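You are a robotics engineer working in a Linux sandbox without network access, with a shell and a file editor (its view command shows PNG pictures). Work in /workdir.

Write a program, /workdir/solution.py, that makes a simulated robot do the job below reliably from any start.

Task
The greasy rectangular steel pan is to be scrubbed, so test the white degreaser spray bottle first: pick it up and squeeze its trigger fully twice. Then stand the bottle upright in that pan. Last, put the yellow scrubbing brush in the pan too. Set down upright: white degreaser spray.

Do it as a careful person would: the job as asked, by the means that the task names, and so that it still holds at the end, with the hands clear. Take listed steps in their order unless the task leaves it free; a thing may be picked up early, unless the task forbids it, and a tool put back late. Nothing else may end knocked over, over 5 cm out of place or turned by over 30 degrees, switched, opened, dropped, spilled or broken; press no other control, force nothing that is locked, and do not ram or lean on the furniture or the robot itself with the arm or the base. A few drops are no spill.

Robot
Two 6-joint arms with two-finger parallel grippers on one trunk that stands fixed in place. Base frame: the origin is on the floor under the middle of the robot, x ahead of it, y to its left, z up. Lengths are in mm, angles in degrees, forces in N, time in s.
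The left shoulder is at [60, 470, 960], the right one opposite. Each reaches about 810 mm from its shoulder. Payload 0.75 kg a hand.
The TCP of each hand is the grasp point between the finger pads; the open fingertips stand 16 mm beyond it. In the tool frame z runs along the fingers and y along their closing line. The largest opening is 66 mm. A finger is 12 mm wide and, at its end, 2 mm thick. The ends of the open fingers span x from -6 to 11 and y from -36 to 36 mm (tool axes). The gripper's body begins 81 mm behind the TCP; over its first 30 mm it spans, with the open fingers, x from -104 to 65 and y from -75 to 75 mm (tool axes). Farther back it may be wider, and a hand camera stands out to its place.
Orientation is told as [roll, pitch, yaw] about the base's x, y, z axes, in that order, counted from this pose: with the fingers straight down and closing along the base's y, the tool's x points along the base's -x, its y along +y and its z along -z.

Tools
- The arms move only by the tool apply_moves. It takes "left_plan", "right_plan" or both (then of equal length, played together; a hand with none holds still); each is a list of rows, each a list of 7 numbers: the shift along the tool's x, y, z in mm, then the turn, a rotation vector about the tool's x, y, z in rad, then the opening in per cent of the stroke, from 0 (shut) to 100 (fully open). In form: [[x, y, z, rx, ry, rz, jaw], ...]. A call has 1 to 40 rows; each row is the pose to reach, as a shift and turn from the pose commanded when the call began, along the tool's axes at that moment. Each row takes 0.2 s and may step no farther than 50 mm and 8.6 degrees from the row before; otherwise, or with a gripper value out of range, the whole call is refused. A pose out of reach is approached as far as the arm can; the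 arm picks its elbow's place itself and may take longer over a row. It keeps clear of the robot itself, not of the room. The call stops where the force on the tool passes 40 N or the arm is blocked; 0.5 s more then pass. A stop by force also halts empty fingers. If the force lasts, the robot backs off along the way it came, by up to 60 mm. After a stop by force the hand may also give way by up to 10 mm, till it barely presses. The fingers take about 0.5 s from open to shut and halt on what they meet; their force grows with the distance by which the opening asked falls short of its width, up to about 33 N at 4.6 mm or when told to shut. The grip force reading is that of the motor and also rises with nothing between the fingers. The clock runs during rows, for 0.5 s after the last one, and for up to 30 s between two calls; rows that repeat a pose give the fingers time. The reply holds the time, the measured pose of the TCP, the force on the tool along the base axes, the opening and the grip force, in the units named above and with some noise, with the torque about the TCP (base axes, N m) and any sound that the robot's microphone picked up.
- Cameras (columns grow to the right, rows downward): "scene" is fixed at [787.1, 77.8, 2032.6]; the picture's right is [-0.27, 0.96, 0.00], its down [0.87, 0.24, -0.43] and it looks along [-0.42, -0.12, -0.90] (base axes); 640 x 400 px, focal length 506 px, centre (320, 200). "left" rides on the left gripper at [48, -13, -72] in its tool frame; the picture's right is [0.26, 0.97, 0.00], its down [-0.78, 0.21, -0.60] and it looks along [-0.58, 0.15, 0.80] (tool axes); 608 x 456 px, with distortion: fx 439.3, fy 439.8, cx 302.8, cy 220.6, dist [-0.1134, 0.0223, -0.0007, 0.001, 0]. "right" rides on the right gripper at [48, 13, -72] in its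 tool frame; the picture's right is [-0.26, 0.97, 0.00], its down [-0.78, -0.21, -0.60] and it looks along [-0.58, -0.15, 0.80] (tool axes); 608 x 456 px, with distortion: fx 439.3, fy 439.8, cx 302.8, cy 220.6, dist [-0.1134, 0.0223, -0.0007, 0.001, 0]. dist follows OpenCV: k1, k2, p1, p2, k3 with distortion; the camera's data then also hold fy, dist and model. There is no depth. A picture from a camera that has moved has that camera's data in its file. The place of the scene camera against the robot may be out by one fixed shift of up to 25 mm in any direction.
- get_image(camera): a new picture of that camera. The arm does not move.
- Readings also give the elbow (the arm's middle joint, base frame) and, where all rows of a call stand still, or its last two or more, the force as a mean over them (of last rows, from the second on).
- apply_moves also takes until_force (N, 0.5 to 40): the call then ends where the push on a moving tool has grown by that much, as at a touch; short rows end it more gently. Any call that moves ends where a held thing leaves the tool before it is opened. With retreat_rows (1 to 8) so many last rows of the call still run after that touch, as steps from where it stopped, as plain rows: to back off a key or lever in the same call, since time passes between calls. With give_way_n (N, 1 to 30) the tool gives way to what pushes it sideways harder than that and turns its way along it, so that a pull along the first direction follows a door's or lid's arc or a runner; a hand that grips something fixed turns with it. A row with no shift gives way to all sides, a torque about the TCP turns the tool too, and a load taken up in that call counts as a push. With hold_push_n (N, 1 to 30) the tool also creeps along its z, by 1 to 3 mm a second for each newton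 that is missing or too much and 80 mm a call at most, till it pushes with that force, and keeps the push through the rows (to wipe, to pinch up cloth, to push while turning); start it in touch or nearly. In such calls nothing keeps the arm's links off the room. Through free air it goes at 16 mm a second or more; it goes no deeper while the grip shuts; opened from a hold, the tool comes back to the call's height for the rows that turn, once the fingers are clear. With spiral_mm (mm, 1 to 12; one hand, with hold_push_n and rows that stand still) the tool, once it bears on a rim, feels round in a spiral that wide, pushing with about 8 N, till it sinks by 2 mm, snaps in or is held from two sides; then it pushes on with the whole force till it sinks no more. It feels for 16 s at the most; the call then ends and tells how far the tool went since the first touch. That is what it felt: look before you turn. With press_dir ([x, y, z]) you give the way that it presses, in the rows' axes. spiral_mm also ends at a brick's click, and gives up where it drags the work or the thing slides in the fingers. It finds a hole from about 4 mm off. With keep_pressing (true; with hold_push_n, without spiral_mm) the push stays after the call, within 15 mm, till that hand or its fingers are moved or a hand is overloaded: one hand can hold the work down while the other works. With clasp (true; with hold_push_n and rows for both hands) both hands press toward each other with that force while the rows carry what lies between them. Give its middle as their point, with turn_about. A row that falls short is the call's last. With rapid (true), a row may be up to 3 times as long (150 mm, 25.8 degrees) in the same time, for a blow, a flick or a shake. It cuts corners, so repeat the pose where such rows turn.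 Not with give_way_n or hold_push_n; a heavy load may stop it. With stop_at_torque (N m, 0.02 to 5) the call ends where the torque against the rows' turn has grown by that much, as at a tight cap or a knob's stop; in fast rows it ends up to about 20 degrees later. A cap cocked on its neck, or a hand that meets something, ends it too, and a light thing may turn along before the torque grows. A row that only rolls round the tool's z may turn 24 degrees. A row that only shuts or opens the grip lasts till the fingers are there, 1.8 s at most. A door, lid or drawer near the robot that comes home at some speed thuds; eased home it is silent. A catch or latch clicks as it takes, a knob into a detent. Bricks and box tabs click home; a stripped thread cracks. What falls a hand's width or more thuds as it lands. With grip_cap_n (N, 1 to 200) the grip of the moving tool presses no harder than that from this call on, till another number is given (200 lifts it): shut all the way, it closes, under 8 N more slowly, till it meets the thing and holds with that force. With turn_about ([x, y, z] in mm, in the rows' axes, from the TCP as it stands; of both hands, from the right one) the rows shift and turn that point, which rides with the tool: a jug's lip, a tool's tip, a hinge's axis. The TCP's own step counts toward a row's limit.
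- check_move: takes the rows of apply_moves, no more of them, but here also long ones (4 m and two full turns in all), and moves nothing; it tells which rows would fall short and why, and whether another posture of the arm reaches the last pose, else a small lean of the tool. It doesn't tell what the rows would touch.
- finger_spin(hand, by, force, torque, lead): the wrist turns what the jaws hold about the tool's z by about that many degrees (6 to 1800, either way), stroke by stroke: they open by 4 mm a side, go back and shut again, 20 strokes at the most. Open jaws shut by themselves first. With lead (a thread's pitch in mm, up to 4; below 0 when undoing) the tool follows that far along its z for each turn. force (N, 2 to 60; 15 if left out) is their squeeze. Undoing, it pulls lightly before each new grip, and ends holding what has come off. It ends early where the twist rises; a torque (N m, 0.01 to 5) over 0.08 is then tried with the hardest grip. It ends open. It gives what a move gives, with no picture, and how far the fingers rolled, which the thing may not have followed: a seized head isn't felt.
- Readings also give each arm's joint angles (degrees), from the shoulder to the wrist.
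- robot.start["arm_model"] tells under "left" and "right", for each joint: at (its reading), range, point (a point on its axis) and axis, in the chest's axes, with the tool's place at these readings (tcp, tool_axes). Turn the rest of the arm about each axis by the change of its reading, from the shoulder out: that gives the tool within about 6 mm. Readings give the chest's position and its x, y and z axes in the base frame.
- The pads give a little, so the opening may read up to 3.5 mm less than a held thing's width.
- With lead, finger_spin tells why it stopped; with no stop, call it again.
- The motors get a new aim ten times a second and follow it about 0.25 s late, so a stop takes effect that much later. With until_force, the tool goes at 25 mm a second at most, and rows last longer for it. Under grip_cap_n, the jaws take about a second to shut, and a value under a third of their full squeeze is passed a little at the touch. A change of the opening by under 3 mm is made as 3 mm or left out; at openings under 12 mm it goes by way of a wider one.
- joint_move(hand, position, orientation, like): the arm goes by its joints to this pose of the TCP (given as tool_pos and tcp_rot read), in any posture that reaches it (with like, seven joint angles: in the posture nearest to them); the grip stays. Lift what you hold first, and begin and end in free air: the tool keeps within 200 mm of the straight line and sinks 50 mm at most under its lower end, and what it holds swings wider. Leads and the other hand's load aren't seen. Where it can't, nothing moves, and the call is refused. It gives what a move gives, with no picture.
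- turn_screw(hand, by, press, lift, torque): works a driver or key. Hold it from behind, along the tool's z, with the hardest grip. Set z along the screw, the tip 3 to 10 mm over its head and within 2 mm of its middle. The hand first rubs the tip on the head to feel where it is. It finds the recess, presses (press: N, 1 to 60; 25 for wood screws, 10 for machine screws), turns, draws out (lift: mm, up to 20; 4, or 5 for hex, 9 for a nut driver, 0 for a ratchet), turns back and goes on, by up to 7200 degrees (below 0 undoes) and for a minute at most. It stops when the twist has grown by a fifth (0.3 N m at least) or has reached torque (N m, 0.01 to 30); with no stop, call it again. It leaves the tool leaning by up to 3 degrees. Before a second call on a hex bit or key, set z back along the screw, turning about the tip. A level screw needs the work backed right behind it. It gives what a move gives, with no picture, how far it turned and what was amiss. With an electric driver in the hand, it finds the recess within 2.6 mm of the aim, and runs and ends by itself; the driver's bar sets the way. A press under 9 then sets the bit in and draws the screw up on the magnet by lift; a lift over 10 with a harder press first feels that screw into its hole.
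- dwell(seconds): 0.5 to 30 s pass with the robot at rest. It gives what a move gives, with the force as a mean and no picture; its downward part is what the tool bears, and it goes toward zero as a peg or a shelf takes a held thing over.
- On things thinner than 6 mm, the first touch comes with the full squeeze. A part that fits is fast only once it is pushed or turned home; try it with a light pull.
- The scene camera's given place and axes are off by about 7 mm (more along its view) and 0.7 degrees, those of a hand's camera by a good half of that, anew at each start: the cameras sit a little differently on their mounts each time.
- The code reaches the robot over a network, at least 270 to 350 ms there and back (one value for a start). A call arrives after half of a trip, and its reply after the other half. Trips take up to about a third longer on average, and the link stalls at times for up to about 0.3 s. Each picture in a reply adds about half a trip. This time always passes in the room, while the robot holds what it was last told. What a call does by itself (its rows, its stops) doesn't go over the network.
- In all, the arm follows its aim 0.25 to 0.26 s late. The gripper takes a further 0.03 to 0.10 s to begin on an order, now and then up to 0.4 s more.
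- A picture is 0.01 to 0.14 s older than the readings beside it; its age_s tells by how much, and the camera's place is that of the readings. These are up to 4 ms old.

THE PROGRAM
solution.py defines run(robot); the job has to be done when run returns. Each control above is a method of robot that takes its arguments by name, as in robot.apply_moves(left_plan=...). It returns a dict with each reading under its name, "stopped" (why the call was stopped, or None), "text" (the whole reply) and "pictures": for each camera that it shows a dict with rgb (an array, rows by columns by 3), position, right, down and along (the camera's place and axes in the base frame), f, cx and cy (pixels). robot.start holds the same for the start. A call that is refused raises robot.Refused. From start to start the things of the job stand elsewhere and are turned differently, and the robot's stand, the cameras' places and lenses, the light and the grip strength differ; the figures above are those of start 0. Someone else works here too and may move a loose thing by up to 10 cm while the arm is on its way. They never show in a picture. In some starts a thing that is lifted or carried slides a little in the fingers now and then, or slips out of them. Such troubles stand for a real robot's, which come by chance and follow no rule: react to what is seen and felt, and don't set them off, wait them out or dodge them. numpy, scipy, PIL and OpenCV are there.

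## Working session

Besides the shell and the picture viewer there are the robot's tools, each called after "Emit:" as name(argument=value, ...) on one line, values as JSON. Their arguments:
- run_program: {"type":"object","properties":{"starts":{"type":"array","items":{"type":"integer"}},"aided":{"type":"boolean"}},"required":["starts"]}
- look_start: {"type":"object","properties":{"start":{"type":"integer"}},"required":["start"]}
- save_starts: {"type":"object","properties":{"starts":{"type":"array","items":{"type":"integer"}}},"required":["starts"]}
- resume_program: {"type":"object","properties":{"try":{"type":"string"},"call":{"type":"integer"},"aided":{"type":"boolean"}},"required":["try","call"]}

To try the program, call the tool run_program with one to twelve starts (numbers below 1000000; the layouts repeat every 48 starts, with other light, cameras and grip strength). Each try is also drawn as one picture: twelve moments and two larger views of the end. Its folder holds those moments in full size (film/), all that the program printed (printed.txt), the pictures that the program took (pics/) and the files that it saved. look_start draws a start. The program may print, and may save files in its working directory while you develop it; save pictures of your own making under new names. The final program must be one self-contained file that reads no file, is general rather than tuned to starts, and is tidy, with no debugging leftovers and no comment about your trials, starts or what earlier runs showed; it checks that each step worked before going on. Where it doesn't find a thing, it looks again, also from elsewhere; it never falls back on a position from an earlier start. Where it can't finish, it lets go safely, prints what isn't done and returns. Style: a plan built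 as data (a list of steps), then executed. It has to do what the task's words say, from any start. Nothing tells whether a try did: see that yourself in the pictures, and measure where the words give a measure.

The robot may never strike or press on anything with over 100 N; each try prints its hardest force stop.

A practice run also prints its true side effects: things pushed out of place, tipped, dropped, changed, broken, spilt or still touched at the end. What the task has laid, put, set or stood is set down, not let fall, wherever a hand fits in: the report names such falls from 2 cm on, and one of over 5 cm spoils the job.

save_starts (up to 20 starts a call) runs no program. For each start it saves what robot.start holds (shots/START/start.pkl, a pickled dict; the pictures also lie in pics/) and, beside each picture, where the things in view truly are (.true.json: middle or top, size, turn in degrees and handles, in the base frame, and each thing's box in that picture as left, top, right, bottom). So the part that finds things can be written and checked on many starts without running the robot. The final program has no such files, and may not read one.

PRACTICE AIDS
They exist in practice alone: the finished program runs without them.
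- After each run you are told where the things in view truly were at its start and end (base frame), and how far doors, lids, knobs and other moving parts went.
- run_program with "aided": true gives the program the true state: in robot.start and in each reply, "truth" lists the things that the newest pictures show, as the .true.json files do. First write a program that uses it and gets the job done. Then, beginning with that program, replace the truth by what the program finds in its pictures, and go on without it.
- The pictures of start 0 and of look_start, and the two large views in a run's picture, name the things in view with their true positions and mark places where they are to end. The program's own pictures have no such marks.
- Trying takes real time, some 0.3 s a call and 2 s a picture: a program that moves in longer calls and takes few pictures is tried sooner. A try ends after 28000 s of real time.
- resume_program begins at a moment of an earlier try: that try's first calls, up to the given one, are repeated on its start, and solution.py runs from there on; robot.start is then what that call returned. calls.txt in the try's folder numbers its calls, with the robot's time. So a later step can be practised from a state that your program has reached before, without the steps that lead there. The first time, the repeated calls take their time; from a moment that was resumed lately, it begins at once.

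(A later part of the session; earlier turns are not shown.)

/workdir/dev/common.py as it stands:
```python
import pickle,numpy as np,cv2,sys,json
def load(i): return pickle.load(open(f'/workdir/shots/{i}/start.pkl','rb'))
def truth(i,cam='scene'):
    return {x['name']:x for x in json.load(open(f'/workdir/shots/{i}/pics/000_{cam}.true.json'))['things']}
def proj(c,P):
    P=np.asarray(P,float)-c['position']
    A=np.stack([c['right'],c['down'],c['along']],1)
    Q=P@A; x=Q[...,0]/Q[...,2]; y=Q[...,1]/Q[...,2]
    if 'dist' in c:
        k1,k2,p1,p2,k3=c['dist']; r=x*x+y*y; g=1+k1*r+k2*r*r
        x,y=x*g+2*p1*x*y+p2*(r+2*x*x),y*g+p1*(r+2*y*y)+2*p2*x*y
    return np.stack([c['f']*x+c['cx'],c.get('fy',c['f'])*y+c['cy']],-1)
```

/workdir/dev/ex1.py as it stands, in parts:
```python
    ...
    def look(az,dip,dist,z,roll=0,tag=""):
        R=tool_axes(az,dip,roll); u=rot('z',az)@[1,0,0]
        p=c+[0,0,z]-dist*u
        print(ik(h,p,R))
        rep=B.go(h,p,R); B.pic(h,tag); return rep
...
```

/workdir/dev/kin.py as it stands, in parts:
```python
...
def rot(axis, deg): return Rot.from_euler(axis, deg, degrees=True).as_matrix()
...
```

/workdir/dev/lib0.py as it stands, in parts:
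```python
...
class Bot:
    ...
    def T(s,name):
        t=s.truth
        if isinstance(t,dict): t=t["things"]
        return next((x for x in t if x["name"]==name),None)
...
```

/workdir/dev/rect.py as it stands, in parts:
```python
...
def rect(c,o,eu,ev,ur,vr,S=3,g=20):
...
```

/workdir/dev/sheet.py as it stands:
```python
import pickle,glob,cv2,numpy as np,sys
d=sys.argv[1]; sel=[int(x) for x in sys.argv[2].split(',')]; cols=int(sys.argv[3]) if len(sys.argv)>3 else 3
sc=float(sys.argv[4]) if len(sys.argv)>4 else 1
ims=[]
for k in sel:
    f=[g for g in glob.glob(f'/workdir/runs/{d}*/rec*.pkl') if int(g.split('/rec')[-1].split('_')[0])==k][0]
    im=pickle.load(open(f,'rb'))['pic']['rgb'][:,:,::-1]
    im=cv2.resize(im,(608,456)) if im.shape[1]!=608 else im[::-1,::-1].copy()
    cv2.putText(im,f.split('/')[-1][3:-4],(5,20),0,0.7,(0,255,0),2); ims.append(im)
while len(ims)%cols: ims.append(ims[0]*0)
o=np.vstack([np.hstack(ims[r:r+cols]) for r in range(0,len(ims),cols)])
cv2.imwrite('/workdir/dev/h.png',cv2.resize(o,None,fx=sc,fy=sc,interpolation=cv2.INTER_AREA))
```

Emit:
run_program(starts=[24], aided=true)

```text
start 24: the program crashed; ended at 31 s after 18 calls; force stops 0; side effects: degreaser is still touched; picture: runs/007_start24/film.png
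truly, at the start (base frame, mm): white degreaser spray middle [526.0, -249.0, 1010.0], turned 90.0 degrees; degreaser trigger middle [526.0, -282.0, 1120.0], turned to -0.0 degrees (shut 0.0, open 22.0); gastro pan top [395.0, 160.0, 859.0], turned -10.0 degrees; scrubbing brush middle [350.0, -152.0, 897.0], turned 133.0 degrees; steam pan middle [395.0, 160.0, 905.0], turned -10.0 degrees; baked-on ramekin middle [526.0, -650.0, 878.0], turned -90.0 degrees; sponge middle [700.0, 505.0, 871.0]
truly, at the end (base frame, mm): white degreaser spray middle [486.0, -121.0, 1050.0], turned 174.0 degrees; degreaser trigger middle [511.0, -133.0, 1161.0], turned to -0.0 degrees (shut 0.0, open 22.0); gastro pan top [395.0, 160.0, 859.0], turned -10.0 degrees; scrubbing brush middle [350.0, -152.0, 897.0], turned 133.0 degrees; steam pan middle [395.0, 160.0, 905.0], turned -10.0 degrees; carrot end middle [631.0, -125.0, 863.0], turned -10.0 degrees; stock pot lid middle [756.0, 40.0, 1069.0], turned 0.0 degrees; carrot end middle [671.0, -140.0, 863.0], turned -90.0 degrees; carrot end middle [696.0, -180.0, 863.0], turned -50.0 degrees; stock pot middle [756.0, 40.0, 951.0], turned 0.0 degrees; dish soap pump middle [881.0, -250.0, 1074.0], slid to -0.0 (shut 0.0, open 20.0)
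truly, parts that move: degreaser trigger turns from 0 (shut) to 22 (open) degrees: -0 at the start, -0 to -0 on the way, -0 at the end; utensil drawer slides from 0 (shut) to 400 (open) mm: 0 at the start, 0 to 0 on the way, 0 at the end; dish soap pump slides from 0 (shut) to 20 (open) mm: -0 at the start, -0 to -0 on the way, -0 at the end; sanitiser pump slides from 0 (shut) to 20 (open) mm: -0 at the start, -0 to -0 on the way, -0 at the end
ht t=2.1 err [ 1.5 -0.6 -2.7] [-0.3  1.1 -0.3] F [5.5, -0.1, 11.0]
q [ 59.  -1. 116.  93. -66. -68.]
jm right t=5.8 err [-0.2 -2.  -6.3] [-0.4  0.4 -0.1] F [-5.0, -11.9, -3.3]
go right t=7.0 err [-2.8  0.2 -0.9] [-0.3  0.5 -0.2] F [-8.8, -8.3, -2.2] o 66.0 0.1
go right t=9.4 err [-0.3 -0.2  0.4] [ 0.   0.3 -0.2] F [-10.6, -9.9, -0.7] o 66.0 0.1
go right t=11.2 err [0.9 0.3 0.1] [ 0.2 -0.   0.2] F [-11.1, -9.6, -1.6] o 66.0 0.0
go right t=12.7 err [ 0.7  3.9 -0.8] [-0.3 -0.2  0.5] F [-12.5, -7.5, -1.8] o 66.0 0.0
go right t=14.3 err [-1.8  1.7  1.1] [ 0.1 -0.2 -0. ] F [-12.1, -7.3, -0.8] o 66.0 0.0
go right t=15.6 err [ 0.6 -0.8 -0.4] [ 0.1 -0.2 -0. ] F [-11.5, -5.9, -1.0] o 66.0 0.2
jaw right 0 t 17.9 33.5 32.5 [-7.2, -7.9, 0.8] []
{'name': 'white degreaser spray', 'centre': [524.0, -263.0, 1013.0], 'size': [97.0, 84.0, 310.0], 'yaw': 89.0, 'tilt': 5, 'foot_top_z': [853.0, 1172.0]}
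go right t=21.3 err [  4.1  -1.3 -24.2] [-1.9  2.4 -0.7] F [-0.8, -2.4, -13.5] o 31.0 32.4
{'name': 'white degreaser spray', 'centre': [515.0, -266.0, 1011.0], 'size': [97.0, 84.0, 310.0], 'yaw': 92.0, 'tilt': 2, 'foot_top_z': [855.0, 1168.0]}
go right t=25.1 err [ 24.7 -61.1 -16.8] [ -2.    1.  -40.9] F [8.7, 5.9, -11.4] o 32.2 32.9
go right t=27.8 err [-5.9 -6.1 15.9] [-0.1 -2.3 -0.2] F [-19.0, -5.9, -11.6] o 32.2 33.2
{'name': 'white degreaser spray', 'centre': [485.0, -121.0, 1049.0], 'size': [97.0, 84.0, 310.0], 'yaw': 174.0, 'tilt': 6, 'foot_top_z': [888.0, 1209.0]} {'name': 'degreaser trigger', 'centre': [511.0, -133.0, 1160.0], 'handles': [[519.0, -133.0, 1148.0]], 'moves': 'turns', 'axis': [0.1, 0.99, 0.08], 'pivot': [500.0, -134.0, 1187.0], 'now': -0.0, 'shut_open': [0.0, 22.0]} [ 24.6   9.2  94.7 -93.3 -48.5  79.3]
-5.767888897914144
q [ 41. -28. 109.  12.  40. -14.]
jm left t=30.7 err [ 4.8 -1.8 -9.2] [1.2 1.2 0.3] F [10.0, -6.6, 9.4]
Traceback (most recent call last):
  File "solution.py", line 108, in run
    B.jq(h,g-120*R[:,2],R); B.go(h,g-90*R[:,2],R); B.pic(h,"sqpre")
    ~~~~^^^^^^^^^^^^^^^^^^
  File "solution.py", line 87, in jq
    qs=ik(h,np.array(p,float),R); q=min(qs,key=lambda q:abs(q[3])+abs(q[5])); print("q",q.round())
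                                    ~~~^^^^^^^^^^^^^^^^^^^^^^^^^^^^^^^^^^^^^
ValueError: min() iterable argument is empty
```

```bash
cd /workdir/dev; head -c 4300 ../runs/007*/printed.txt; python3 sheet.py 007 1,2,5,6,7,8,9,13,18 3 0.8
```

```text
q [ 13. -50. 118. -11.  63.  14.]
jm right t=2.1 err [ 1.5 -0.6 -2.7] [-0.3  1.1 -0.3] F [5.5, -0.1, 11.0]
q [ 59.  -1. 116.  93. -66. -68.]
jm right t=5.8 err [-0.2 -2.  -6.3] [-0.4  0.4 -0.1] F [-5.0, -11.9, -3.3]
go right t=7.0 err [-2.8  0.2 -0.9] [-0.3  0.5 -0.2] F [-8.8, -8.3, -2.2] o 66.0 0.1
go right t=9.4 err [-0.3 -0.2  0.4] [ 0.   0.3 -0.2] F [-10.6, -9.9, -0.7] o 66.0 0.1
go right t=11.2 err [0.9 0.3 0.1] [ 0.2 -0.   0.2] F [-11.1, -9.6, -1.6] o 66.0 0.0
go right t=12.7 err [ 0.7  3.9 -0.8] [-0.3 -0.2  0.5] F [-12.5, -7.5, -1.8] o 66.0 0.0
go right t=14.3 err [-1.8  1.7  1.1] [ 0.1 -0.2 -0. ] F [-12.1, -7.3, -0.8] o 66.0 0.0
go right t=15.6 err [ 0.6 -0.8 -0.4] [ 0.1 -0.2 -0. ] F [-11.5, -5.9, -1.0] o 66.0 0.2
jaw right 0 t 17.9 33.5 32.5 [-7.2, -7.9, 0.8] []
{'name': 'white degreaser spray', 'centre': [524.0, -263.0, 1013.0], 'size': [97.0, 84.0, 310.0], 'yaw': 89.0, 'tilt': 5, 'foot_top_z': [853.0, 1172.0]}
go right t=21.3 err [  4.1  -1.3 -24.2] [-1.9  2.4 -0.7] F [-0.8, -2.4, -13.5] o 31.0 32.4
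{'name': 'white degreaser spray', 'centre': [515.0, -266.0, 1011.0], 'size': [97.0, 84.0, 310.0], 'yaw': 92.0, 'tilt': 2, 'foot_top_z': [855.0, 1168.0]}
go right t=25.1 err [ 24.7 -61.1 -16.8] [ -2.    1.  -40.9] F [8.7, 5.9, -11.4] o 32.2 32.9
go right t=27.8 err [-5.9 -6.1 15.9] [-0.1 -2.3 -0.2] F [-19.0, -5.9, -11.6] o 32.2 33.2
{'name': 'white degreaser spray', 'centre': [485.0, -121.0, 1049.0], 'size': [97.0, 84.0, 310.0], 'yaw': 174.0, 'tilt': 6, 'foot_top_z': [888.0, 1209.0]} {'name': 'degreaser trigger', 'centre': [511.0, -133.0, 1160.0], 'handles': [[519.0, -133.0, 1148.0]], 'moves': 'turns', 'axis': [0.1, 0.99, 0.08], 'pivot': [500.0, -134.0, 1187.0], 'now': -0.0, 'shut_open': [0.0, 22.0]} [ 24.6   9.2  94.7 -93.3 -48.5  79.3]
-5.767888897914144
q [ 41. -28. 109.  12.  40. -14.]
jm left t=30.7 err [ 4.8 -1.8 -9.2] [1.2 1.2 0.3] F [10.0, -6.6, 9.4]
Traceback (most recent call last):
  File "solution.py", line 108, in run
    B.jq(h,g-120*R[:,2],R); B.go(h,g-90*R[:,2],R); B.pic(h,"sqpre")
    ~~~~^^^^^^^^^^^^^^^^^^
  File "solution.py", line 87, in jq
    qs=ik(h,np.array(p,float),R); q=min(qs,key=lambda q:abs(q[3])+abs(q[5])); print("q",q.round())
                                    ~~~^^^^^^^^^^^^^^^^^^^^^^^^^^^^^^^^^^^^^
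ValueError: min() iterable argument is emptyTraceback (most recent call last):
  File "/workdir/dev/sheet.py", line 6, in <module>
    f=[g for g in glob.glob(f'/workdir/runs/{d}*/rec*.pkl') if int(g.split('/rec')[-1].split('_')[0])==k][0]
      ~~~~~~~~~~~~~~~~~~~~~~~~~~~~~~~~~~~~~~~~~~~~~~~~~~~~~~~~~~~~~~~~~~~~~~~~~~~~~~~~~~~~~~~~~~~~~~~~~~~^^^
IndexError: list index out of range
```

View /workdir/dev/h.png

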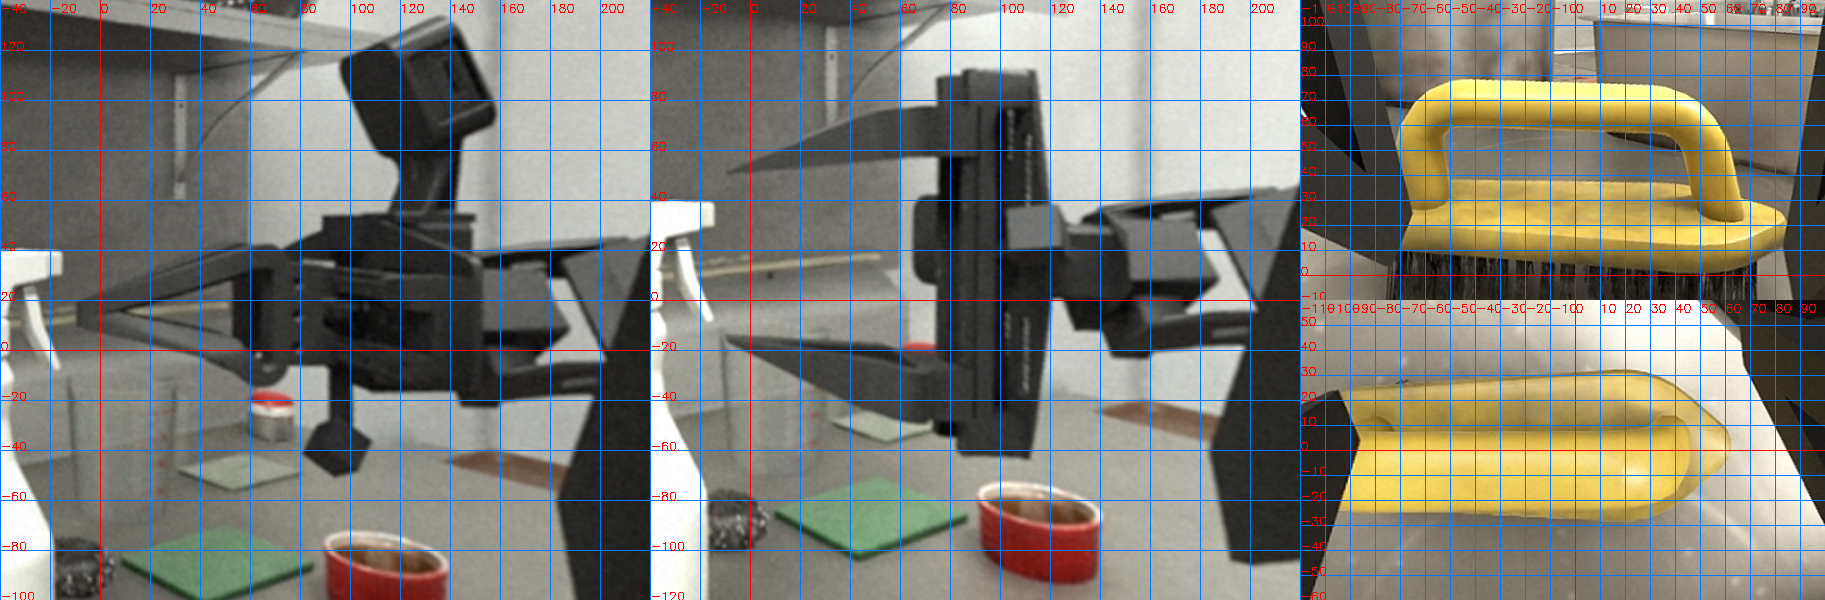

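```bash
cd /workdir/dev; python3 sheet.py 007 1,2,3,4,5 3 0.7
```

```text
(no output)
```

View /workdir/dev/h.png

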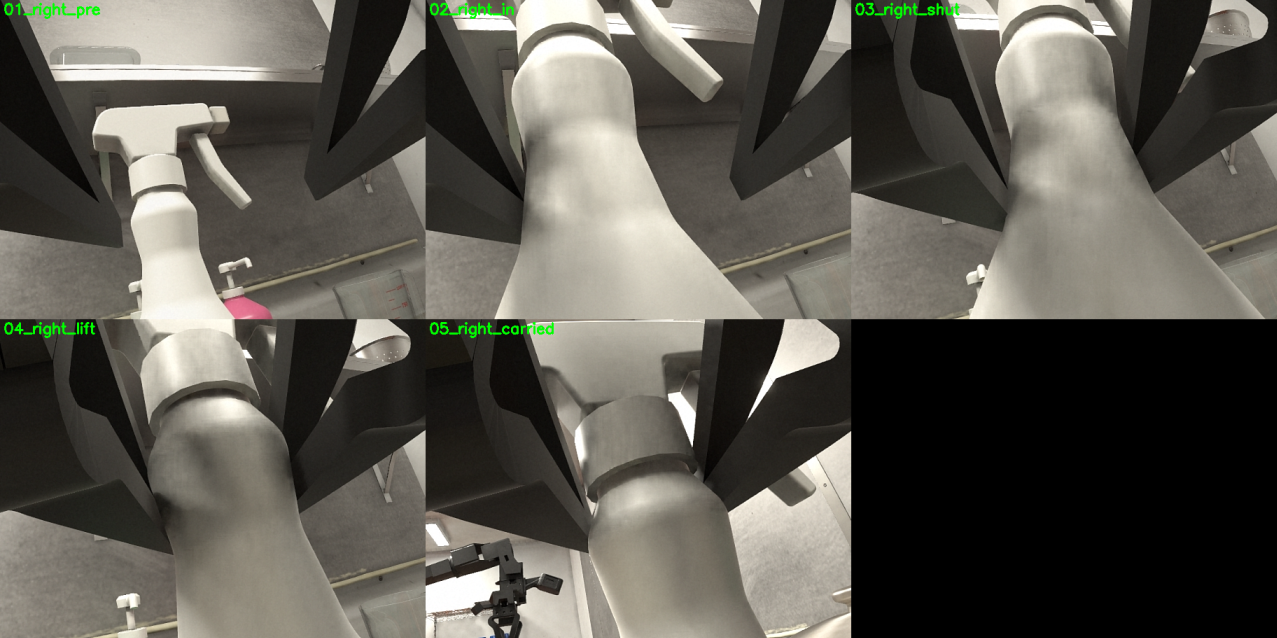

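```bash
cd /workdir/dev; python3 - <<'E'
from rect import *
ims=[]
for i in [0,3,7,14,16,44]:
    t=truth(i)['steam pan']; c=load(i)['pictures']['scene']
    e=rot('z',t['yaw'])@[1,0,0]; f=rot('z',t['yaw'])@[0,1,0]
    ims.append(rect(c,[*t['centre'][:2],955],e,f,(-200,200),(-150,150),1.4,50))
cv2.imwrite('h.png',np.vstack([np.hstack(ims[:3]),np.hstack(ims[3:])]))
E
```

```text
(no output)
```

View /workdir/dev/h.png

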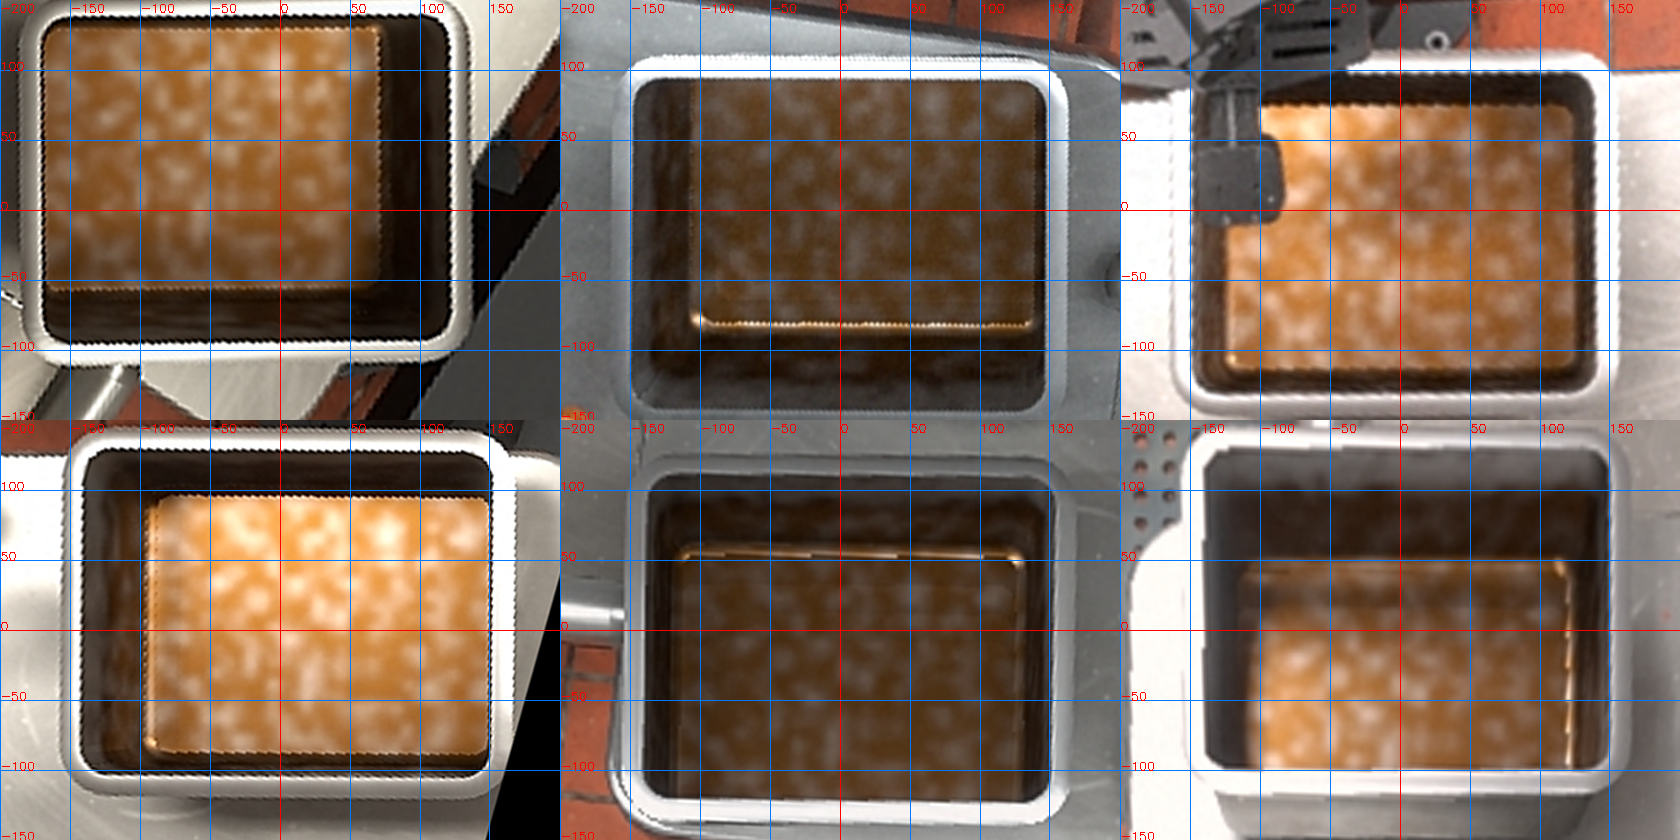

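```bash
cd /workdir/dev; mkdir -p src; cat > src/a_geom.py <<'E'
import itertools
from dataclasses import dataclass, field

import cv2
import numpy as np
from scipy.spatial.transform import Rotation

# ---------------------------------------------------------------- geometry
# A pose is a 4 x 4 matrix in the base frame; lengths in mm, angles in degrees.

UP = np.array([0.0, 0.0, 1.0])


def spin(axis, degrees):
    c, s = np.cos(np.radians(degrees)), np.sin(np.radians(degrees))
    i, j = {"x": (1, 2), "y": (2, 0), "z": (0, 1)}[axis]
    matrix = np.eye(3)
    matrix[i, i], matrix[i, j], matrix[j, i], matrix[j, j] = c, -s, s, c
    return matrix


def pose_of(place=(0, 0, 0), axes=None):
    pose = np.eye(4)
    pose[:3, 3] = place
    if axes is not None:
        pose[:3, :3] = axes
    return pose


def standing(x, y, z, yaw):
    return pose_of((x, y, z), spin("z", yaw))


def inverse(pose):
    return pose_of(-pose[:3, :3].T @ pose[:3, 3], pose[:3, :3].T)


def apply(pose, points):
    return np.asarray(points, float) @ pose[:3, :3].T + pose[:3, 3]


def shifted(pose, by):
    return pose_of(pose[:3, 3] + by, pose[:3, :3])


def turned(pose, axes, about):
    """The pose turned by a base-frame rotation about a base-frame point."""
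    return pose_of(about + axes @ (pose[:3, 3] - about), axes @ pose[:3, :3])


def backed(pose, distance):
    """A tool pose drawn back along its fingers."""
    return shifted(pose, -distance * pose[:3, 2])


def turn_vector(axes):
    return Rotation.from_matrix(axes).as_rotvec()


def turn_matrix(vector):
    return Rotation.from_rotvec(vector).as_matrix()


def angle_between(a, b):
    return np.degrees(np.linalg.norm(turn_vector(a[:3, :3].T @ b[:3, :3])))


def distance(a, b):
    return np.linalg.norm(a[:3, 3] - b[:3, 3])


def blend(a, b, share):
    turn = turn_matrix(share * turn_vector(a[:3, :3].T @ b[:3, :3]))
    return pose_of((1 - share) * a[:3, 3] + share * b[:3, 3], a[:3, :3] @ turn)


def wrap(degrees):
    return (degrees + 180) % 360 - 180


def heading(vector):
    return np.degrees(np.arctan2(vector[1], vector[0]))


def yaw_of(pose):
    return heading(pose[:3, 0])


def tilt_of(pose):
    return np.degrees(np.arccos(np.clip(pose[2, 2], -1, 1)))


def unit(vector):
    return vector / (np.linalg.norm(vector, axis=-1, keepdims=True) + 1e-9)


def righting(axis):
    """The smallest rotation that makes a direction vertical."""
    pivot = np.cross(axis, UP)
    return turn_matrix(unit(pivot) * np.arctan2(np.linalg.norm(pivot), axis[2]))


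E
cat > src/c_shapes.py <<'E'
# ---------------------------------------------------------------- shapes
# A shape is a list of convex parts, each given by its corner points. A thing's origin is
# the middle of its foot; x runs toward the bottle's nozzle or along the brush or the pan.

COUNTER = 855.0
BOTTLE_RADIUS, BOTTLE_HEIGHT = 42.0, 310.0
PAN_HEIGHT, PAN_FLOOR = 100.0, 4.0
PAN_OUTSIDE, PAN_MOUTH, PAN_BOTTOM = np.array([[162.5, 132.5], [147.5, 117.5], [135.0, 105.0]])
BRUSH_HALF, BRUSH_HEIGHT = np.array([82.0, 32.0]), 84.0


def lathe(*rings):
    angles = np.linspace(0, 2 * np.pi, 28, endpoint=False)
    return np.array([(r * np.cos(a), r * np.sin(a), z) for z, r in rings for a in angles])


def plate(half_width, *corners):
    """An x-z polygon, thickened along y."""
    return np.array([(x, y, z) for x, z in corners for y in (-half_width, half_width)], float)


def slab(heights, *corners):
    """An x-y polygon, mirrored in y and thickened along z."""
    return np.array([(x, s * y, z) for x, y in corners for s in (-1, 1) for z in heights], float)


def tube(half_width, half_depth, *path):
    """An oval tube along an x-z path, as one part for each stretch."""
    path = np.array(path, float)
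    across = unit(np.gradient(path, axis=0))[:, ::-1] * (-1, 1)
    angles = np.linspace(0, 2 * np.pi, 12, endpoint=False)
    rings = [[(x + half_depth * np.cos(a) * u, half_width * np.sin(a), z + half_depth * np.cos(a) * v)
              for a in angles] for (x, z), (u, v) in zip(path, across)]
    return [np.array(a + b) for a, b in zip(rings, rings[1:])]


def rounded_rectangle(half, radius, z):
    angles = np.radians([0, 22.5, 45, 67.5, 90])
    return np.array([(sx * (half[0] - radius + radius * np.cos(a)),
                      sy * (half[1] - radius + radius * np.sin(a)), z)
                     for sx in (-1, 1) for sy in (-1, 1) for a in angles])


BOTTLE_BODY = [
    lathe((0, 39), (4, 42), (50, 42), (95, 42), (138, 42), (146, 41), (152, 39), (192, 19.8)),
    lathe((192, 19.8), (214, 16.2)),
    lathe((214, 16.2), (236, 19), (241, 18.3), (251, 13.5)),
    lathe((252, 16.5), (272, 16.5)),
]
BOTTLE_HEAD = [
    plate(11, (-13, 272), (13.5, 272), (17, 291), (-19, 289)),
    plate(11, (-34, 290), (-19, 288), (43, 295), (43, 307), (40, 310), (-22, 309), (-28, 305), (-32, 299)),
    plate(6.5, (43, 295.5), (55, 295.5), (55, 308.5), (43, 308.5)),
    plate(6, (28, 289), (36, 289), (40.5, 263), (32.5, 261)),
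    plate(5.5, (40.5, 263), (32.5, 261), (48, 238), (53.5, 240.5)),
]
BRUSH_PARTS = [
    slab((26, 37), (-81, 18), (-76, 25), (0, 30), (40, 31), (58, 25), (74, 13), (82, 2)),
    *tube(12.5, 9, (-60, 36), (-62, 55), (-59, 68), (-48, 75), (0, 75), (35, 75), (47, 69), (54, 55), (58, 36)),
]


@dataclass(frozen=True, eq=False)
class Look:
    """How a thing shows in a picture."""
    parts: list
    colour: str         # its entry in View.channel
    reverse: float      # worth of an edge whose contrast runs the wrong way
    middle: tuple       # the point that it is turned about in a fit
    inside: list        # points that show its colour


BOTTLE = Look(BOTTLE_BODY + BOTTLE_HEAD, "white", 0.7, (0, 0, 240),
              [(0, 0, z) for z in (30, 70, 150, 180, 210, 240, 300)])
PLAIN_BOTTLE = Look(BOTTLE_BODY, "white", 0.5, (0, 0, 130), BOTTLE.inside)
BRUSH = Look(BRUSH_PARTS, "yellow", 0.0, (0, 0, 60),
             [(x, 0, z) for x in (-45, -15, 15, 45) for z in (35, 75)])
PAN = Look([rounded_rectangle(PAN_MOUTH, 22, PAN_HEIGHT)], "brown", 0.0, (0, 0, PAN_HEIGHT),
           [(x, y, PAN_HEIGHT) for x in (-100, -35, 35, 100) for y in (-70, 0, 70)])


def finger_parts(opening):
    """Both fingers in the tool's frame."""
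    sections = ((16, 6, 0, 2), (-10, 14, 1.5, 11), (-45, 24, 4, 24))
    return [np.array([(x, side * (opening / 2 + y), z) for z, half, inner, outer in sections
                      for x in (-half, half) for y in (inner, outer)], float) for side in (-1, 1)]


E
cat > src/d_vision.py <<'E'
# ---------------------------------------------------------------- vision
# A thing is found by laying its shape's outline over the edges of a picture: a search over
# places and turns first, then a least-squares fit of the pose.

DIRECTIONS = 16
UNSEEN = 0.3


@dataclass
class Sighting:
    pose: np.ndarray
    score: float        # how well the outline lies on edges, 0 to 1
    seen: float         # share of the outline that is in view
    colour: float       # how well the inside has the thing's colour, 0 to 1

    @property
    def worth(self):
        return self.seen * self.score + (1 - self.seen) * 0.5 + 0.3 * (self.colour - 1)


def sample(image, pixels):
    flat = np.asarray(pixels, np.float32).reshape(-1, 1, 2)
    values = cv2.remap(image, flat, None, cv2.INTER_LINEAR, borderMode=cv2.BORDER_CONSTANT)
    return values.reshape(np.shape(pixels)[:-1] + image.shape[2:])


class View:
    """A picture, freed of distortion and colour cast, with its camera."""

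    def __init__(self, picture, camera=None):
        rgb = np.asarray(picture["rgb"], np.float32)
        self.f, self.centre = picture["f"], np.array([picture["cx"], picture["cy"]], float)
        self.camera = self.camera_of(picture) if camera is None else camera
        self.open = np.ones(rgb.shape[:2], np.float32)
        if picture.get("dist") is not None:
            lens = np.array([[self.f, 0, self.centre[0]], [0, picture.get("fy", self.f), self.centre[1]], [0, 0, 1]])
            self.centre = self.centre + 20
            ideal = np.array([[self.f, 0, self.centre[0]], [0, self.f, self.centre[1]], [0, 0, 1]])
            maps = cv2.initUndistortRectifyMap(lens, np.asarray(picture["dist"], float), None, ideal,
                                               (rgb.shape[1] + 40, rgb.shape[0] + 40), cv2.CV_32FC1)
            rgb = cv2.remap(rgb, *maps, cv2.INTER_LINEAR, borderMode=cv2.BORDER_REPLICATE)
            self.open = cv2.remap(self.open, *maps, cv2.INTER_NEAREST)
        self.open = cv2.erode(self.open, np.ones((5, 5)), borderValue=0)
        some = rgb[::4, ::4].reshape(-1, 3)
        high, low = some.max(1), some.min(1)
        grey = some[(high > 70) & (high < 245) & (high - low < 0.33 * high)]
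        if len(grey) > 200:
            rgb = rgb / np.median(grey / grey.mean(1, keepdims=True), axis=0).astype(np.float32)
        self.rgb = rgb
        self.channels = {}

    @staticmethod
    def camera_of(picture):
        axes = np.stack([picture[name] for name in ("right", "down", "along")], axis=1)
        return pose_of(picture["position"], Rotation.from_matrix(axes).as_matrix())

    def project(self, points):
        local = apply(inverse(self.camera), points)
        return self.centre + self.f * local[..., :2] / np.maximum(local[..., 2:], 1.0)

    def ray(self, pixel):
        return self.camera[:3, :3] @ np.append((pixel - self.centre) / self.f, 1.0)

    def at_height(self, pixel, z):
        ray = self.ray(pixel)
        return self.camera[:3, 3] + ray * (z - self.camera[2, 3]) / ray[2]

    def hulls(self, parts, pose):
        """For each part in front of the camera: the corners on its outline, and their pixels."""
        to_camera = inverse(self.camera) @ pose
        for part in parts:
            local = apply(to_camera, part)
            ahead = local[:, 2] > 0.3 * np.hypot(local[:, 0], local[:, 1]) + 5
            if ahead.sum() >= 3:
                pixels = self.centre + self.f * local[ahead, :2] / local[ahead, 2:]
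                order = cv2.convexHull(pixels.astype(np.float32), returnPoints=False)[:, 0]
                if len(order) >= 3:
                    yield part[ahead][order], pixels[order]

    def hide(self, parts, pose, margin):
        """Leaves what lies behind these parts out of all fits."""
        for _, pixels in self.hulls(parts, pose):
            corners = np.round(pixels).astype(np.int32)
            cv2.fillConvexPoly(self.open, corners, 0.0)
            cv2.polylines(self.open, [corners], True, 0.0, 2 * margin)

    def outline(self, parts, pose, count):
        """About `count` points on the outline: in the thing's frame, as pixels, and their normals."""
        hulls = list(self.hulls(parts, pose))
        if not hulls:
            return np.zeros((0, 3)), np.zeros((0, 2)), np.zeros((0, 2))
        sides = [np.roll(pixels, -1, axis=0) - pixels for _, pixels in hulls]
        corners, starts = (np.concatenate(x) for x in zip(*hulls))
        ends = np.concatenate([np.roll(c, -1, axis=0) for c, _ in hulls])
        first = np.cumsum([0] + [len(s) for s in sides[:-1]])
        sides = np.concatenate(sides)
        normals = unit(sides[:, ::-1] * (1, -1))
        away = np.linalg.norm(starts + sides / 2 - self.centre, axis=1) / self.f
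        lengths = np.linalg.norm(sides, axis=1) * (away < 2) + 1e-6
        reached = np.cumsum(lengths)
        count = int(count * (2 if len(hulls) > 1 else 1))
        marks = (np.arange(count) + 0.5) * reached[-1] / count
        side = np.searchsorted(reached, marks)
        share = 1 - ((reached[side] - marks) / lengths[side])[:, None]
        points = corners[side] + share * (ends[side] - corners[side])
        pixels = self.project(apply(pose, points))
        beyond = (pixels + 1.5 * normals[side]) @ normals.T - (starts * normals).sum(1)
        free = (np.maximum.reduceat(beyond, first, axis=1) > 0).all(1)
        return points[free], pixels[free], normals[side][free]

    def channel(self, colour):
        """The gradient of a measure that is high inside such a thing, and its colour's likeness."""
        if colour not in self.channels:
            red, green, blue = cv2.split(cv2.GaussianBlur(self.rgb, (0, 0), 0.8))
            high, low = np.maximum(np.maximum(red, green), blue), np.minimum(np.minimum(red, green), blue)
            if colour == "white":
                measure = (low + (red + green + blue) / 3) / 8
                likeness = np.clip((low - 50) / 70, 0, 1) * np.clip(2.2 - 8 * (high - low) / (high + 1), 0, 1)
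            elif colour == "yellow":
                likeness = (np.minimum(red, green) - blue - 1.2 * np.maximum(abs(red - green) - 0.2 * high, 0)
                            - 2 * np.maximum(green - red, 0)) / (high + 25)
                measure, likeness = 30 * np.clip(likeness, 0.05, 0.4), np.clip(5 * likeness - 0.5, 0, 1)
            elif colour == "brown":
                measure = -14 * np.log(blue + 25)
                likeness = np.clip(8 * (np.minimum(green, red) - blue) / (high + 10), 0, 1) * (red > 1.05 * green)
            else:
                measure, likeness = -14 * np.log(high + 25), np.clip((130 - high) / 50, 0, 1)
            gradient = np.dstack([cv2.Sobel(measure, cv2.CV_32F, *order) / 8 for order in ((1, 0), (0, 1))])
            self.channels[colour] = gradient, cv2.blur(likeness.astype(np.float32), (3, 3))
        return self.channels[colour]

    @staticmethod
    def edge_worth(gradient, normals, reverse):
        """Strength and likeness (0 to 1) of an outline with these normals, given the gradients."""
        inward = -(gradient[..., 0] * normals[..., 0] + gradient[..., 1] * normals[..., 1])
        aligned = (inward ** 2 / (gradient[..., 0] ** 2 + gradient[..., 1] ** 2 + 0.02)) ** 2
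        worth = aligned * np.where(inward > 0, np.float32(1), np.float32(reverse))
        return np.abs(inward) * worth, np.tanh(np.abs(inward) / 0.7) * worth

    def search(self, look, poses, reach, stride):
        """Slides each pose's outline by up to `reach` pixels; gives (worth, pose, shift), best first."""
        gradient, likeness = self.channel(look.colour)
        steps = int(reach // stride)
        rim = 2 * steps + 2
        maps = []
        for angle in np.arange(DIRECTIONS) * 2 * np.pi / DIRECTIONS:
            worth = self.edge_worth(gradient, np.float32([np.cos(angle), np.sin(angle)]), look.reverse)[1]
            worth = cv2.dilate(cv2.blur(worth, (2, 2)), np.ones((stride + 1, stride + 1)))
            maps.append(np.where(self.open > 0, cv2.blur(worth, (stride + 1, stride + 1)), UNSEEN))
        maps.append(np.where(self.open > 0, likeness, 0.7))
        maps = [np.pad(m[::stride, ::stride], rim, constant_values=UNSEEN if i < DIRECTIONS else 0.7)
                for i, m in enumerate(maps)]
        limit = np.array(maps[0].shape[::-1]) - steps - 1

        def slide(pixels, layers):
            total = np.zeros((2 * steps + 1, 2 * steps + 1), np.float32)
            for (u, v), layer in zip(np.clip(np.round(pixels / stride).astype(int) + rim, steps, limit), layers):
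                total += maps[layer][v - steps:v + steps + 1, u - steps:u + steps + 1]
            return total / len(pixels)

        found = []
        for pose in poses:
            _, pixels, normals = self.outline(look.parts, pose, 110)
            if len(pixels):
                layers = np.round(np.arctan2(normals[:, 1], normals[:, 0]) * DIRECTIONS / (2 * np.pi)).astype(int)
                total = slide(pixels, layers % DIRECTIONS)
                total += 0.3 * slide(self.project(apply(pose, look.inside)), itertools.repeat(DIRECTIONS))
                v, u = np.unravel_index(total.argmax(), total.shape)
                found.append((total[v, u], pose, (np.array([u, v]) - steps) * stride))
        return sorted(found, key=lambda f: -f[0])

    def fit(self, look, pose, slack, reaches=(8, 5, 3, 3)):
        """Draws the pose onto the nearest edges. slack: expected error along and about x, y, z."""
        gradient, likeness = self.channel(look.colour)
        spread = np.concatenate([slack[:3], np.radians(slack[3:])])
        moved = np.zeros(6)
        for reach in reaches:
            points, pixels, normals = self.outline(look.parts, pose, 260)
            shown = sample(self.open, pixels) > 0.99 if len(pixels) else np.zeros(0, bool)
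            if shown.sum() < 12:
                return Sighting(pose, 0.0, 0.0, 0.0)
            points, pixels, normals = apply(pose, points[shown]), pixels[shown], normals[shown]
            offsets = np.linspace(-reach, reach, 4 * reach + 1)
            across = sample(gradient, pixels[:, None] + offsets[:, None] * normals[:, None])
            strength, worth = self.edge_worth(across, normals[:, None], look.reverse)
            peak = np.zeros(strength.shape, bool)
            peak[:, 1:-1] = (strength[:, 1:-1] >= strength[:, :-2]) & (strength[:, 1:-1] > strength[:, 2:])
            best = (peak * worth * strength ** 0.3 * np.exp(-(offsets / reach) ** 2)).argmax(1)
            rows = np.arange(len(best))
            gaps, trust = offsets[best], (worth * peak)[rows, best]
            middle = apply(pose, look.middle)
            nudges = [np.broadcast_to(e, points.shape) for e in np.eye(3)]
            nudges += [np.cross(e, points - middle) for e in np.eye(3)]
            slopes = np.stack([((self.project(points + 1e-3 * n) - pixels) * normals).sum(1) / 1e-3
                               for n in nudges], axis=1)
            step = np.zeros(6)
            for width in np.linspace(0.6 * reach, 0.25 * reach, 5):
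                weights = 0.1 * trust / (1 + ((gaps - slopes @ step) / width) ** 2) ** 2
                step = np.linalg.solve(slopes.T @ (weights[:, None] * slopes) + np.diag(spread ** -2.0),
                                       slopes.T @ (weights * gaps) - moved / spread ** 2)
            moved += step
            pose = shifted(turned(pose, turn_matrix(step[3:]), middle), step[:3])
        near = np.abs(offsets - (slopes @ step)[:, None]) <= 1.3
        inside = self.project(apply(pose, look.inside))
        clear = sample(self.open, inside) > 0.99
        colour = sample(likeness, inside[clear]).mean() if clear.any() else 0.7
        return Sighting(pose, float((worth * near * peak).max(1).mean()), float(shown.mean()), float(colour))


def slid_on_level(view, look, pose, shift):
    """The pose moved on its level so that it shows `shift` pixels away."""
    middle = apply(pose, look.middle)
    return shifted(pose, view.at_height(view.project(middle) + shift, middle[2]) - middle)


def best_of(sightings):
    return max(sightings, key=lambda s: s.worth, default=None)


WORK_AREA = np.array([[200.0, -600.0], [800.0, 500.0]])
ON_LEVEL = np.array([30, 30, 25, 0.3, 0.3, 20.0])


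def colour_patches(view, look, z, least_area):
    """Middles, on the level z, of the larger patches of a thing's colour in the work area."""
    mask = cv2.morphologyEx((view.channel(look.colour)[1] > 0.5).astype(np.uint8), cv2.MORPH_OPEN, np.ones((3, 3)))
    _, _, stats, middles = cv2.connectedComponentsWithStats(mask)
    scale = (view.camera[2, 3] - z) / view.f
    places = [view.at_height(middle, z) for middle, stat in zip(middles[1:], stats[1:])
              if stat[cv2.CC_STAT_AREA] * scale ** 2 > least_area]
    return [p for p in places if (p[:2] > WORK_AREA[0]).all() and (p[:2] < WORK_AREA[1]).all()]


def find_among(view, look, poses, reach, tries):
    found = view.search(look, poses, reach, 2)[:tries]
    return best_of(view.fit(look, slid_on_level(view, look, pose, shift), ON_LEVEL, (5, 3, 3))
                   for _, pose, shift in found)


def area_cells(size):
    return [(x, y) for x in np.arange(WORK_AREA[0, 0] + size / 2, WORK_AREA[1, 0], size)
            for y in np.arange(WORK_AREA[0, 1] + size / 2, WORK_AREA[1, 1], size)]


def find_pan(view):
    poses = [standing(x, y, COUNTER, yaw) for x, y in area_cells(200) for yaw in range(0, 180, 8)]
    return find_among(view, PAN, poses, 56, 6)


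def find_brush(view):
    poses = [standing(x, y, COUNTER, yaw) for x, y, _ in colour_patches(view, BRUSH, COUNTER + 55, 1200)
             for yaw in range(0, 360, 10)]
    return find_among(view, BRUSH, poses, 24, 8)


def find_bottle(view):
    bodies = view.search(PLAIN_BOTTLE, [standing(x, y, COUNTER, 0) for x, y in area_cells(100)], 28, 2)
    places = []
    for _, pose, shift in bodies:
        pose = slid_on_level(view, PLAIN_BOTTLE, pose, shift)
        if len(places) < 5 and all(distance(pose, other) > 25 for other in places):
            places.append(pose)
    poses = [place @ standing(0, 0, 0, yaw) for place in places for yaw in range(0, 360, 10)]
    return find_among(view, BOTTLE, poses, 8, 12)


E
cat > ld.py <<'E'
import glob,pickle,os
src=''.join(open(f).read() for f in sorted(glob.glob('/workdir/dev/src/*.py')))
open('/workdir/dev/_all.py','w').write(src)
from _all import *
from common import load,truth
def rec(d,k): return pickle.load(open(glob.glob(f'/workdir/runs/{d}*/rec{k:02d}_*.pkl')[0],'rb'))
def true_pose(t):
    n=t['name']
    if 'degreaser' in n:
        P=standing(*t['centre'][:2],t['centre'][2]-155,t['yaw']+180); return P@pose_of((-6.5,0,0))
    return standing(*t['centre'][:2],t['foot_top_z'][0],t['yaw'])
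def draw(view,items,S=1):
    im=np.clip(view.rgb[:,:,::-1],0,255); im=(im*(0.7+0.3*view.open[...,None])).astype(np.uint8)
    im=cv2.resize(im,None,fx=S,fy=S,interpolation=cv2.INTER_CUBIC)
    for parts,pose in items:
        _,px,_=view.outline(parts,pose,250)
        for u,v in px:
            if abs(u)<3000 and abs(v)<3000: cv2.circle(im,(int((u+.5)*S),int((v+.5)*S)),1 if S>1 else 1,(0,0,255),-1)
    return im
E
cat > t_scene.py <<'E'
from ld import *
import time,sys
np.set_printoptions(suppress=True,precision=1,linewidth=200)
res=[]
for i in range(48):
    v=View(load(i)['pictures']['scene']); T=truth(i); out=f'{i:2d}'; t0=time.time(); row=[]
    for f,n,look,m in((find_pan,'steam pan',PAN,180),(find_bottle,'white degreaser spray',BOTTLE,360),(find_brush,'scrubbing brush',BRUSH,360)):
        s=f(v)
        if s is None: out+=' | none'; row.append([np.nan]*4); continue
        tp=true_pose(T[n]); e=apply(s.pose,look.middle)-apply(tp,look.middle); ey=(yaw_of(s.pose)-yaw_of(tp)+m/2)%m-m/2
        out+=f' | {e[0]:4.0f}{e[1]:4.0f}{e[2]:4.0f} {ey:4.0f} s{s.score:.2f} c{s.colour:.1f}'; row.append([*e,ey])
    print(out,f'{time.time()-t0:.1f}'); res.append(row)
np.save('scene_err.npy',res)
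E
python3 t_scene.py
```

```text
 0 |   39 -19 -13    0 s0.69 c1.0 |   34  -3   1   -3 s0.63 c1.0 |   33  -1  -2   -1 s0.64 c1.0 0.7
 1 |    5  11  -8   -0 s0.99 c1.0 |    3   9  -5   -0 s0.72 c1.0 |    6  13   3   -2 s0.78 c0.9 0.6
 2 |   23  -1   3   -0 s0.64 c0.8 |   25  -6  -5   -2 s0.82 c1.0 |   19   2  20   -3 s0.90 c1.0 0.6
 3 |   24   2   1   -0 s0.99 c1.0 |   24  -1  -2   -1 s0.79 c1.0 |   22   3   2    1 s0.80 c1.0 0.7
 4 |   36  15  -6   -0 s0.99 c1.0 |   34   9  -8   -1 s0.91 c1.0 |   33  14 -11    1 s0.91 c1.0 0.6
 5 |  -16 -14 -12   -0 s0.99 c1.0 |  -14 -16  -9   -0 s0.69 c1.0 |  -17 -16  -7    1 s0.83 c1.0 0.6
 6 |   24  -8   5   -0 s0.98 c1.0 |   23 -19  -3   -1 s0.78 c1.0 |   23 -13   1    1 s0.85 c1.0 0.6
 7 |   14  -9 -39    0 s0.90 c0.9 |   17  -6 -18    0 s0.84 c1.0 |   23  -6  -5    3 s0.54 c1.0 0.6
 8 |  -21 -22  -1   -1 s0.99 c1.0 |  -25 -25   2   -1 s0.87 c1.0 |  -29 -21   5   -0 s0.93 c1.0 0.6
 9 |   35  23   2   -1 s0.88 c0.9 |   33  20   0   -1 s0.87 c1.0 |   31  20   4   -1 s0.91 c1.0 0.6
10 |  -26  21  -2    1 s0.93 c0.9 |  -21  20  -2    1 s0.89 c1.0 |  -22  19 -10    1 s0.93 c1.0 0.6
11 |   -9  -1  -9    1 s0.87 c1.0 |  -16  -8 -10    1 s0.57 c1.0 |  -17 -11  -6   -0 s0.76 c1.0 0.6
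12 |   -6   8  -7    1 s0.95 c1.0 |   -7   8   2    1 s0.81 c1.0 |   -5  19  13   -1 s0.67 c1.0 0.6
13 |   24  -1  -7    0 s0.99 c1.0 |   24  -4  -5    1 s0.90 c1.0 |   23   1  -2    2 s0.70 c1.0 0.6
14 |  -13   2 -10   -0 s0.99 c1.0 |  -13  -2 -10    0 s0.70 c1.0 |  -14   3  -6   -0 s0.85 c1.0 0.6
15 |  -22  -2  -2   -0 s0.97 c1.0 |  -21  -6  -5    0 s0.82 c1.0 |  -24  -5   0    2 s0.93 c1.0 0.6
16 |    2  -6 -17   -1 s0.99 c1.0 |    1  -9 -10   -2 s0.88 c1.0 |   -6  -6   1    1 s0.89 c1.0 0.6
17 |   -4 -13   0   -0 s0.99 c1.0 |   -0 -19  -9   -0 s0.89 c1.0 |   -3 -20 -11   -0 s0.95 c1.0 0.6
18 |   24  16  -1   -1 s0.83 c0.8 |   23  10  -7   -1 s0.85 c1.0 |   20  14  -1    0 s0.90 c1.0 0.6
19 |   16 -25  -8    1 s0.92 c1.0 |   18 -26 -14    1 s0.87 c1.0 |   19 -28 -10    0 s0.95 c1.0 0.6
20 |    8   4 -12    1 s0.99 c1.0 |   10   2 -10    0 s0.83 c1.0 |   10   3 -12    0 s0.96 c1.0 0.6
21 |  -28  11  -8    1 s0.99 c1.0 |   98 303   0   78 s0.57 c1.0 |  -29   7 -15    1 s0.85 c1.0 0.6
22 |    1 -16  -4    0 s0.98 c1.0 |    3 -19  -7   -1 s0.87 c1.0 |    1  -6  15   -2 s0.79 c1.0 0.6
23 |   16  29   4   -1 s0.98 c1.0 |   12  24   6   -2 s0.90 c1.0 |   12  22 -11    1 s0.96 c1.0 0.6
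24 |   15   1  -7    0 s0.99 c1.0 |   17  -1  -4    0 s0.85 c1.0 |   15  -1  -7    0 s0.96 c0.8 0.6
25 |   -1  21  -7    0 s0.74 c1.0 |    5  22  -6   -1 s0.76 c1.0 |    9  30   3    1 s0.55 c0.6 0.6
26 |   19 -28 -14    0 s0.99 c1.0 |   19 -32 -16   -0 s0.84 c1.0 |   24 -15   4   -3 s0.67 c1.0 0.6
27 |    8  20   0   -0 s0.99 c1.0 |    6  18   6    1 s0.93 c1.0 |    9  18  -8   -1 s0.90 c1.0 0.6
28 |   14   8  -7    0 s0.99 c1.0 |   13   3  -4   -1 s0.87 c1.0 |   19  55  -1 -159 s0.35 c0.8 0.6
29 |  -12 -22   3   -0 s0.99 c1.0 |   -8 -31  -3    1 s0.83 c1.0 |  -13 -18  14   -1 s0.85 c1.0 0.6
30 |  -17  32  -8    0 s0.86 c0.8 |  -23  25   1   -0 s0.82 c1.0 |  -22  28  -9   -1 s0.95 c1.0 0.6
31 |   37 -13 -24    0 s0.99 c1.0 |   37 -14 -24   -1 s0.87 c1.0 |   33 -11  -5   -2 s0.69 c1.0 0.6
32 |   11  18 -13    0 s0.89 c0.9 |    8  18  -3    0 s0.93 c1.0 |    9  20   2   -3 s0.70 c1.0 0.7
33 |    3 -34  -8    1 s0.88 c1.0 |    5 -36  -3    4 s0.87 c1.0 |    1 -31   3    0 s0.86 c1.0 0.6
34 |  -30  -8 -19    1 s0.81 c0.6 |  -30  -8  -7    0 s0.84 c1.0 |  -32 -10   3    1 s0.86 c1.0 0.6
35 |  -14   6   9   -0 s0.65 c1.0 |   -5   3 -15    1 s0.74 c1.0 |   -5   9  -7    1 s0.75 c1.0 0.7
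36 |   -4 -37  -5    0 s0.93 c0.9 |   -1 -37   3   -1 s0.86 c1.0 |   -3 -43 -12   -0 s0.95 c1.0 0.6
37 |  -19 -12  -1    1 s0.62 c0.8 |  -16 -15  -0    2 s0.78 c1.0 |  -15 -16   4    2 s0.91 c0.8 0.6
38 |   19 -15  -0    0 s0.89 c0.9 |   19 -18  -5   -1 s0.85 c1.0 |   16 -10  13   -2 s0.85 c1.0 0.7
39 |   21  -8  -2   -1 s0.99 c1.0 |   20 -12  -6   -0 s0.82 c1.0 |   14  -8  -0    1 s0.40 c0.3 0.7
40 |    7   6 -11   -0 s0.95 c0.9 |    7   4  -4   -2 s0.64 c1.0 |    3   4 -16   -2 s0.72 c1.0 0.6
41 |    1  18  -5    1 s0.85 c0.8 |    5  15  -8    1 s0.86 c1.0 |    5  10 -21    0 s0.93 c1.0 0.6
42 |   12  19  15   -0 s0.99 c1.0 |   12  12   8    2 s0.87 c1.0 |   15  11  -5    1 s0.78 c1.0 0.7
43 |  -15   1   4    0 s0.99 c1.0 |  -12  -4   5   -1 s0.82 c1.0 |  -14  -6  -1    1 s0.91 c1.0 0.7
44 |    5  31 -22    0 s0.98 c1.0 |    4  23  -7   -1 s0.86 c1.0 |    3  24 -14    0 s0.77 c1.0 0.7
45 |  -39  21  -5   -0 s0.98 c1.0 |  -35  18  -7    0 s0.80 c1.0 |  -40  19  -5   -1 s0.90 c1.0 0.7
46 |    7  -8 -22   -1 s0.99 c1.0 |  110 173   3  121 s0.35 c0.9 |    6   1  -1   -2 s0.86 c1.0 0.7
47 |   -3  17 -18    1 s0.99 c1.0 |   -2  18 -11    0 s0.91 c1.0 |   -4  18 -13    2 s0.79 c1.0 0.6
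```

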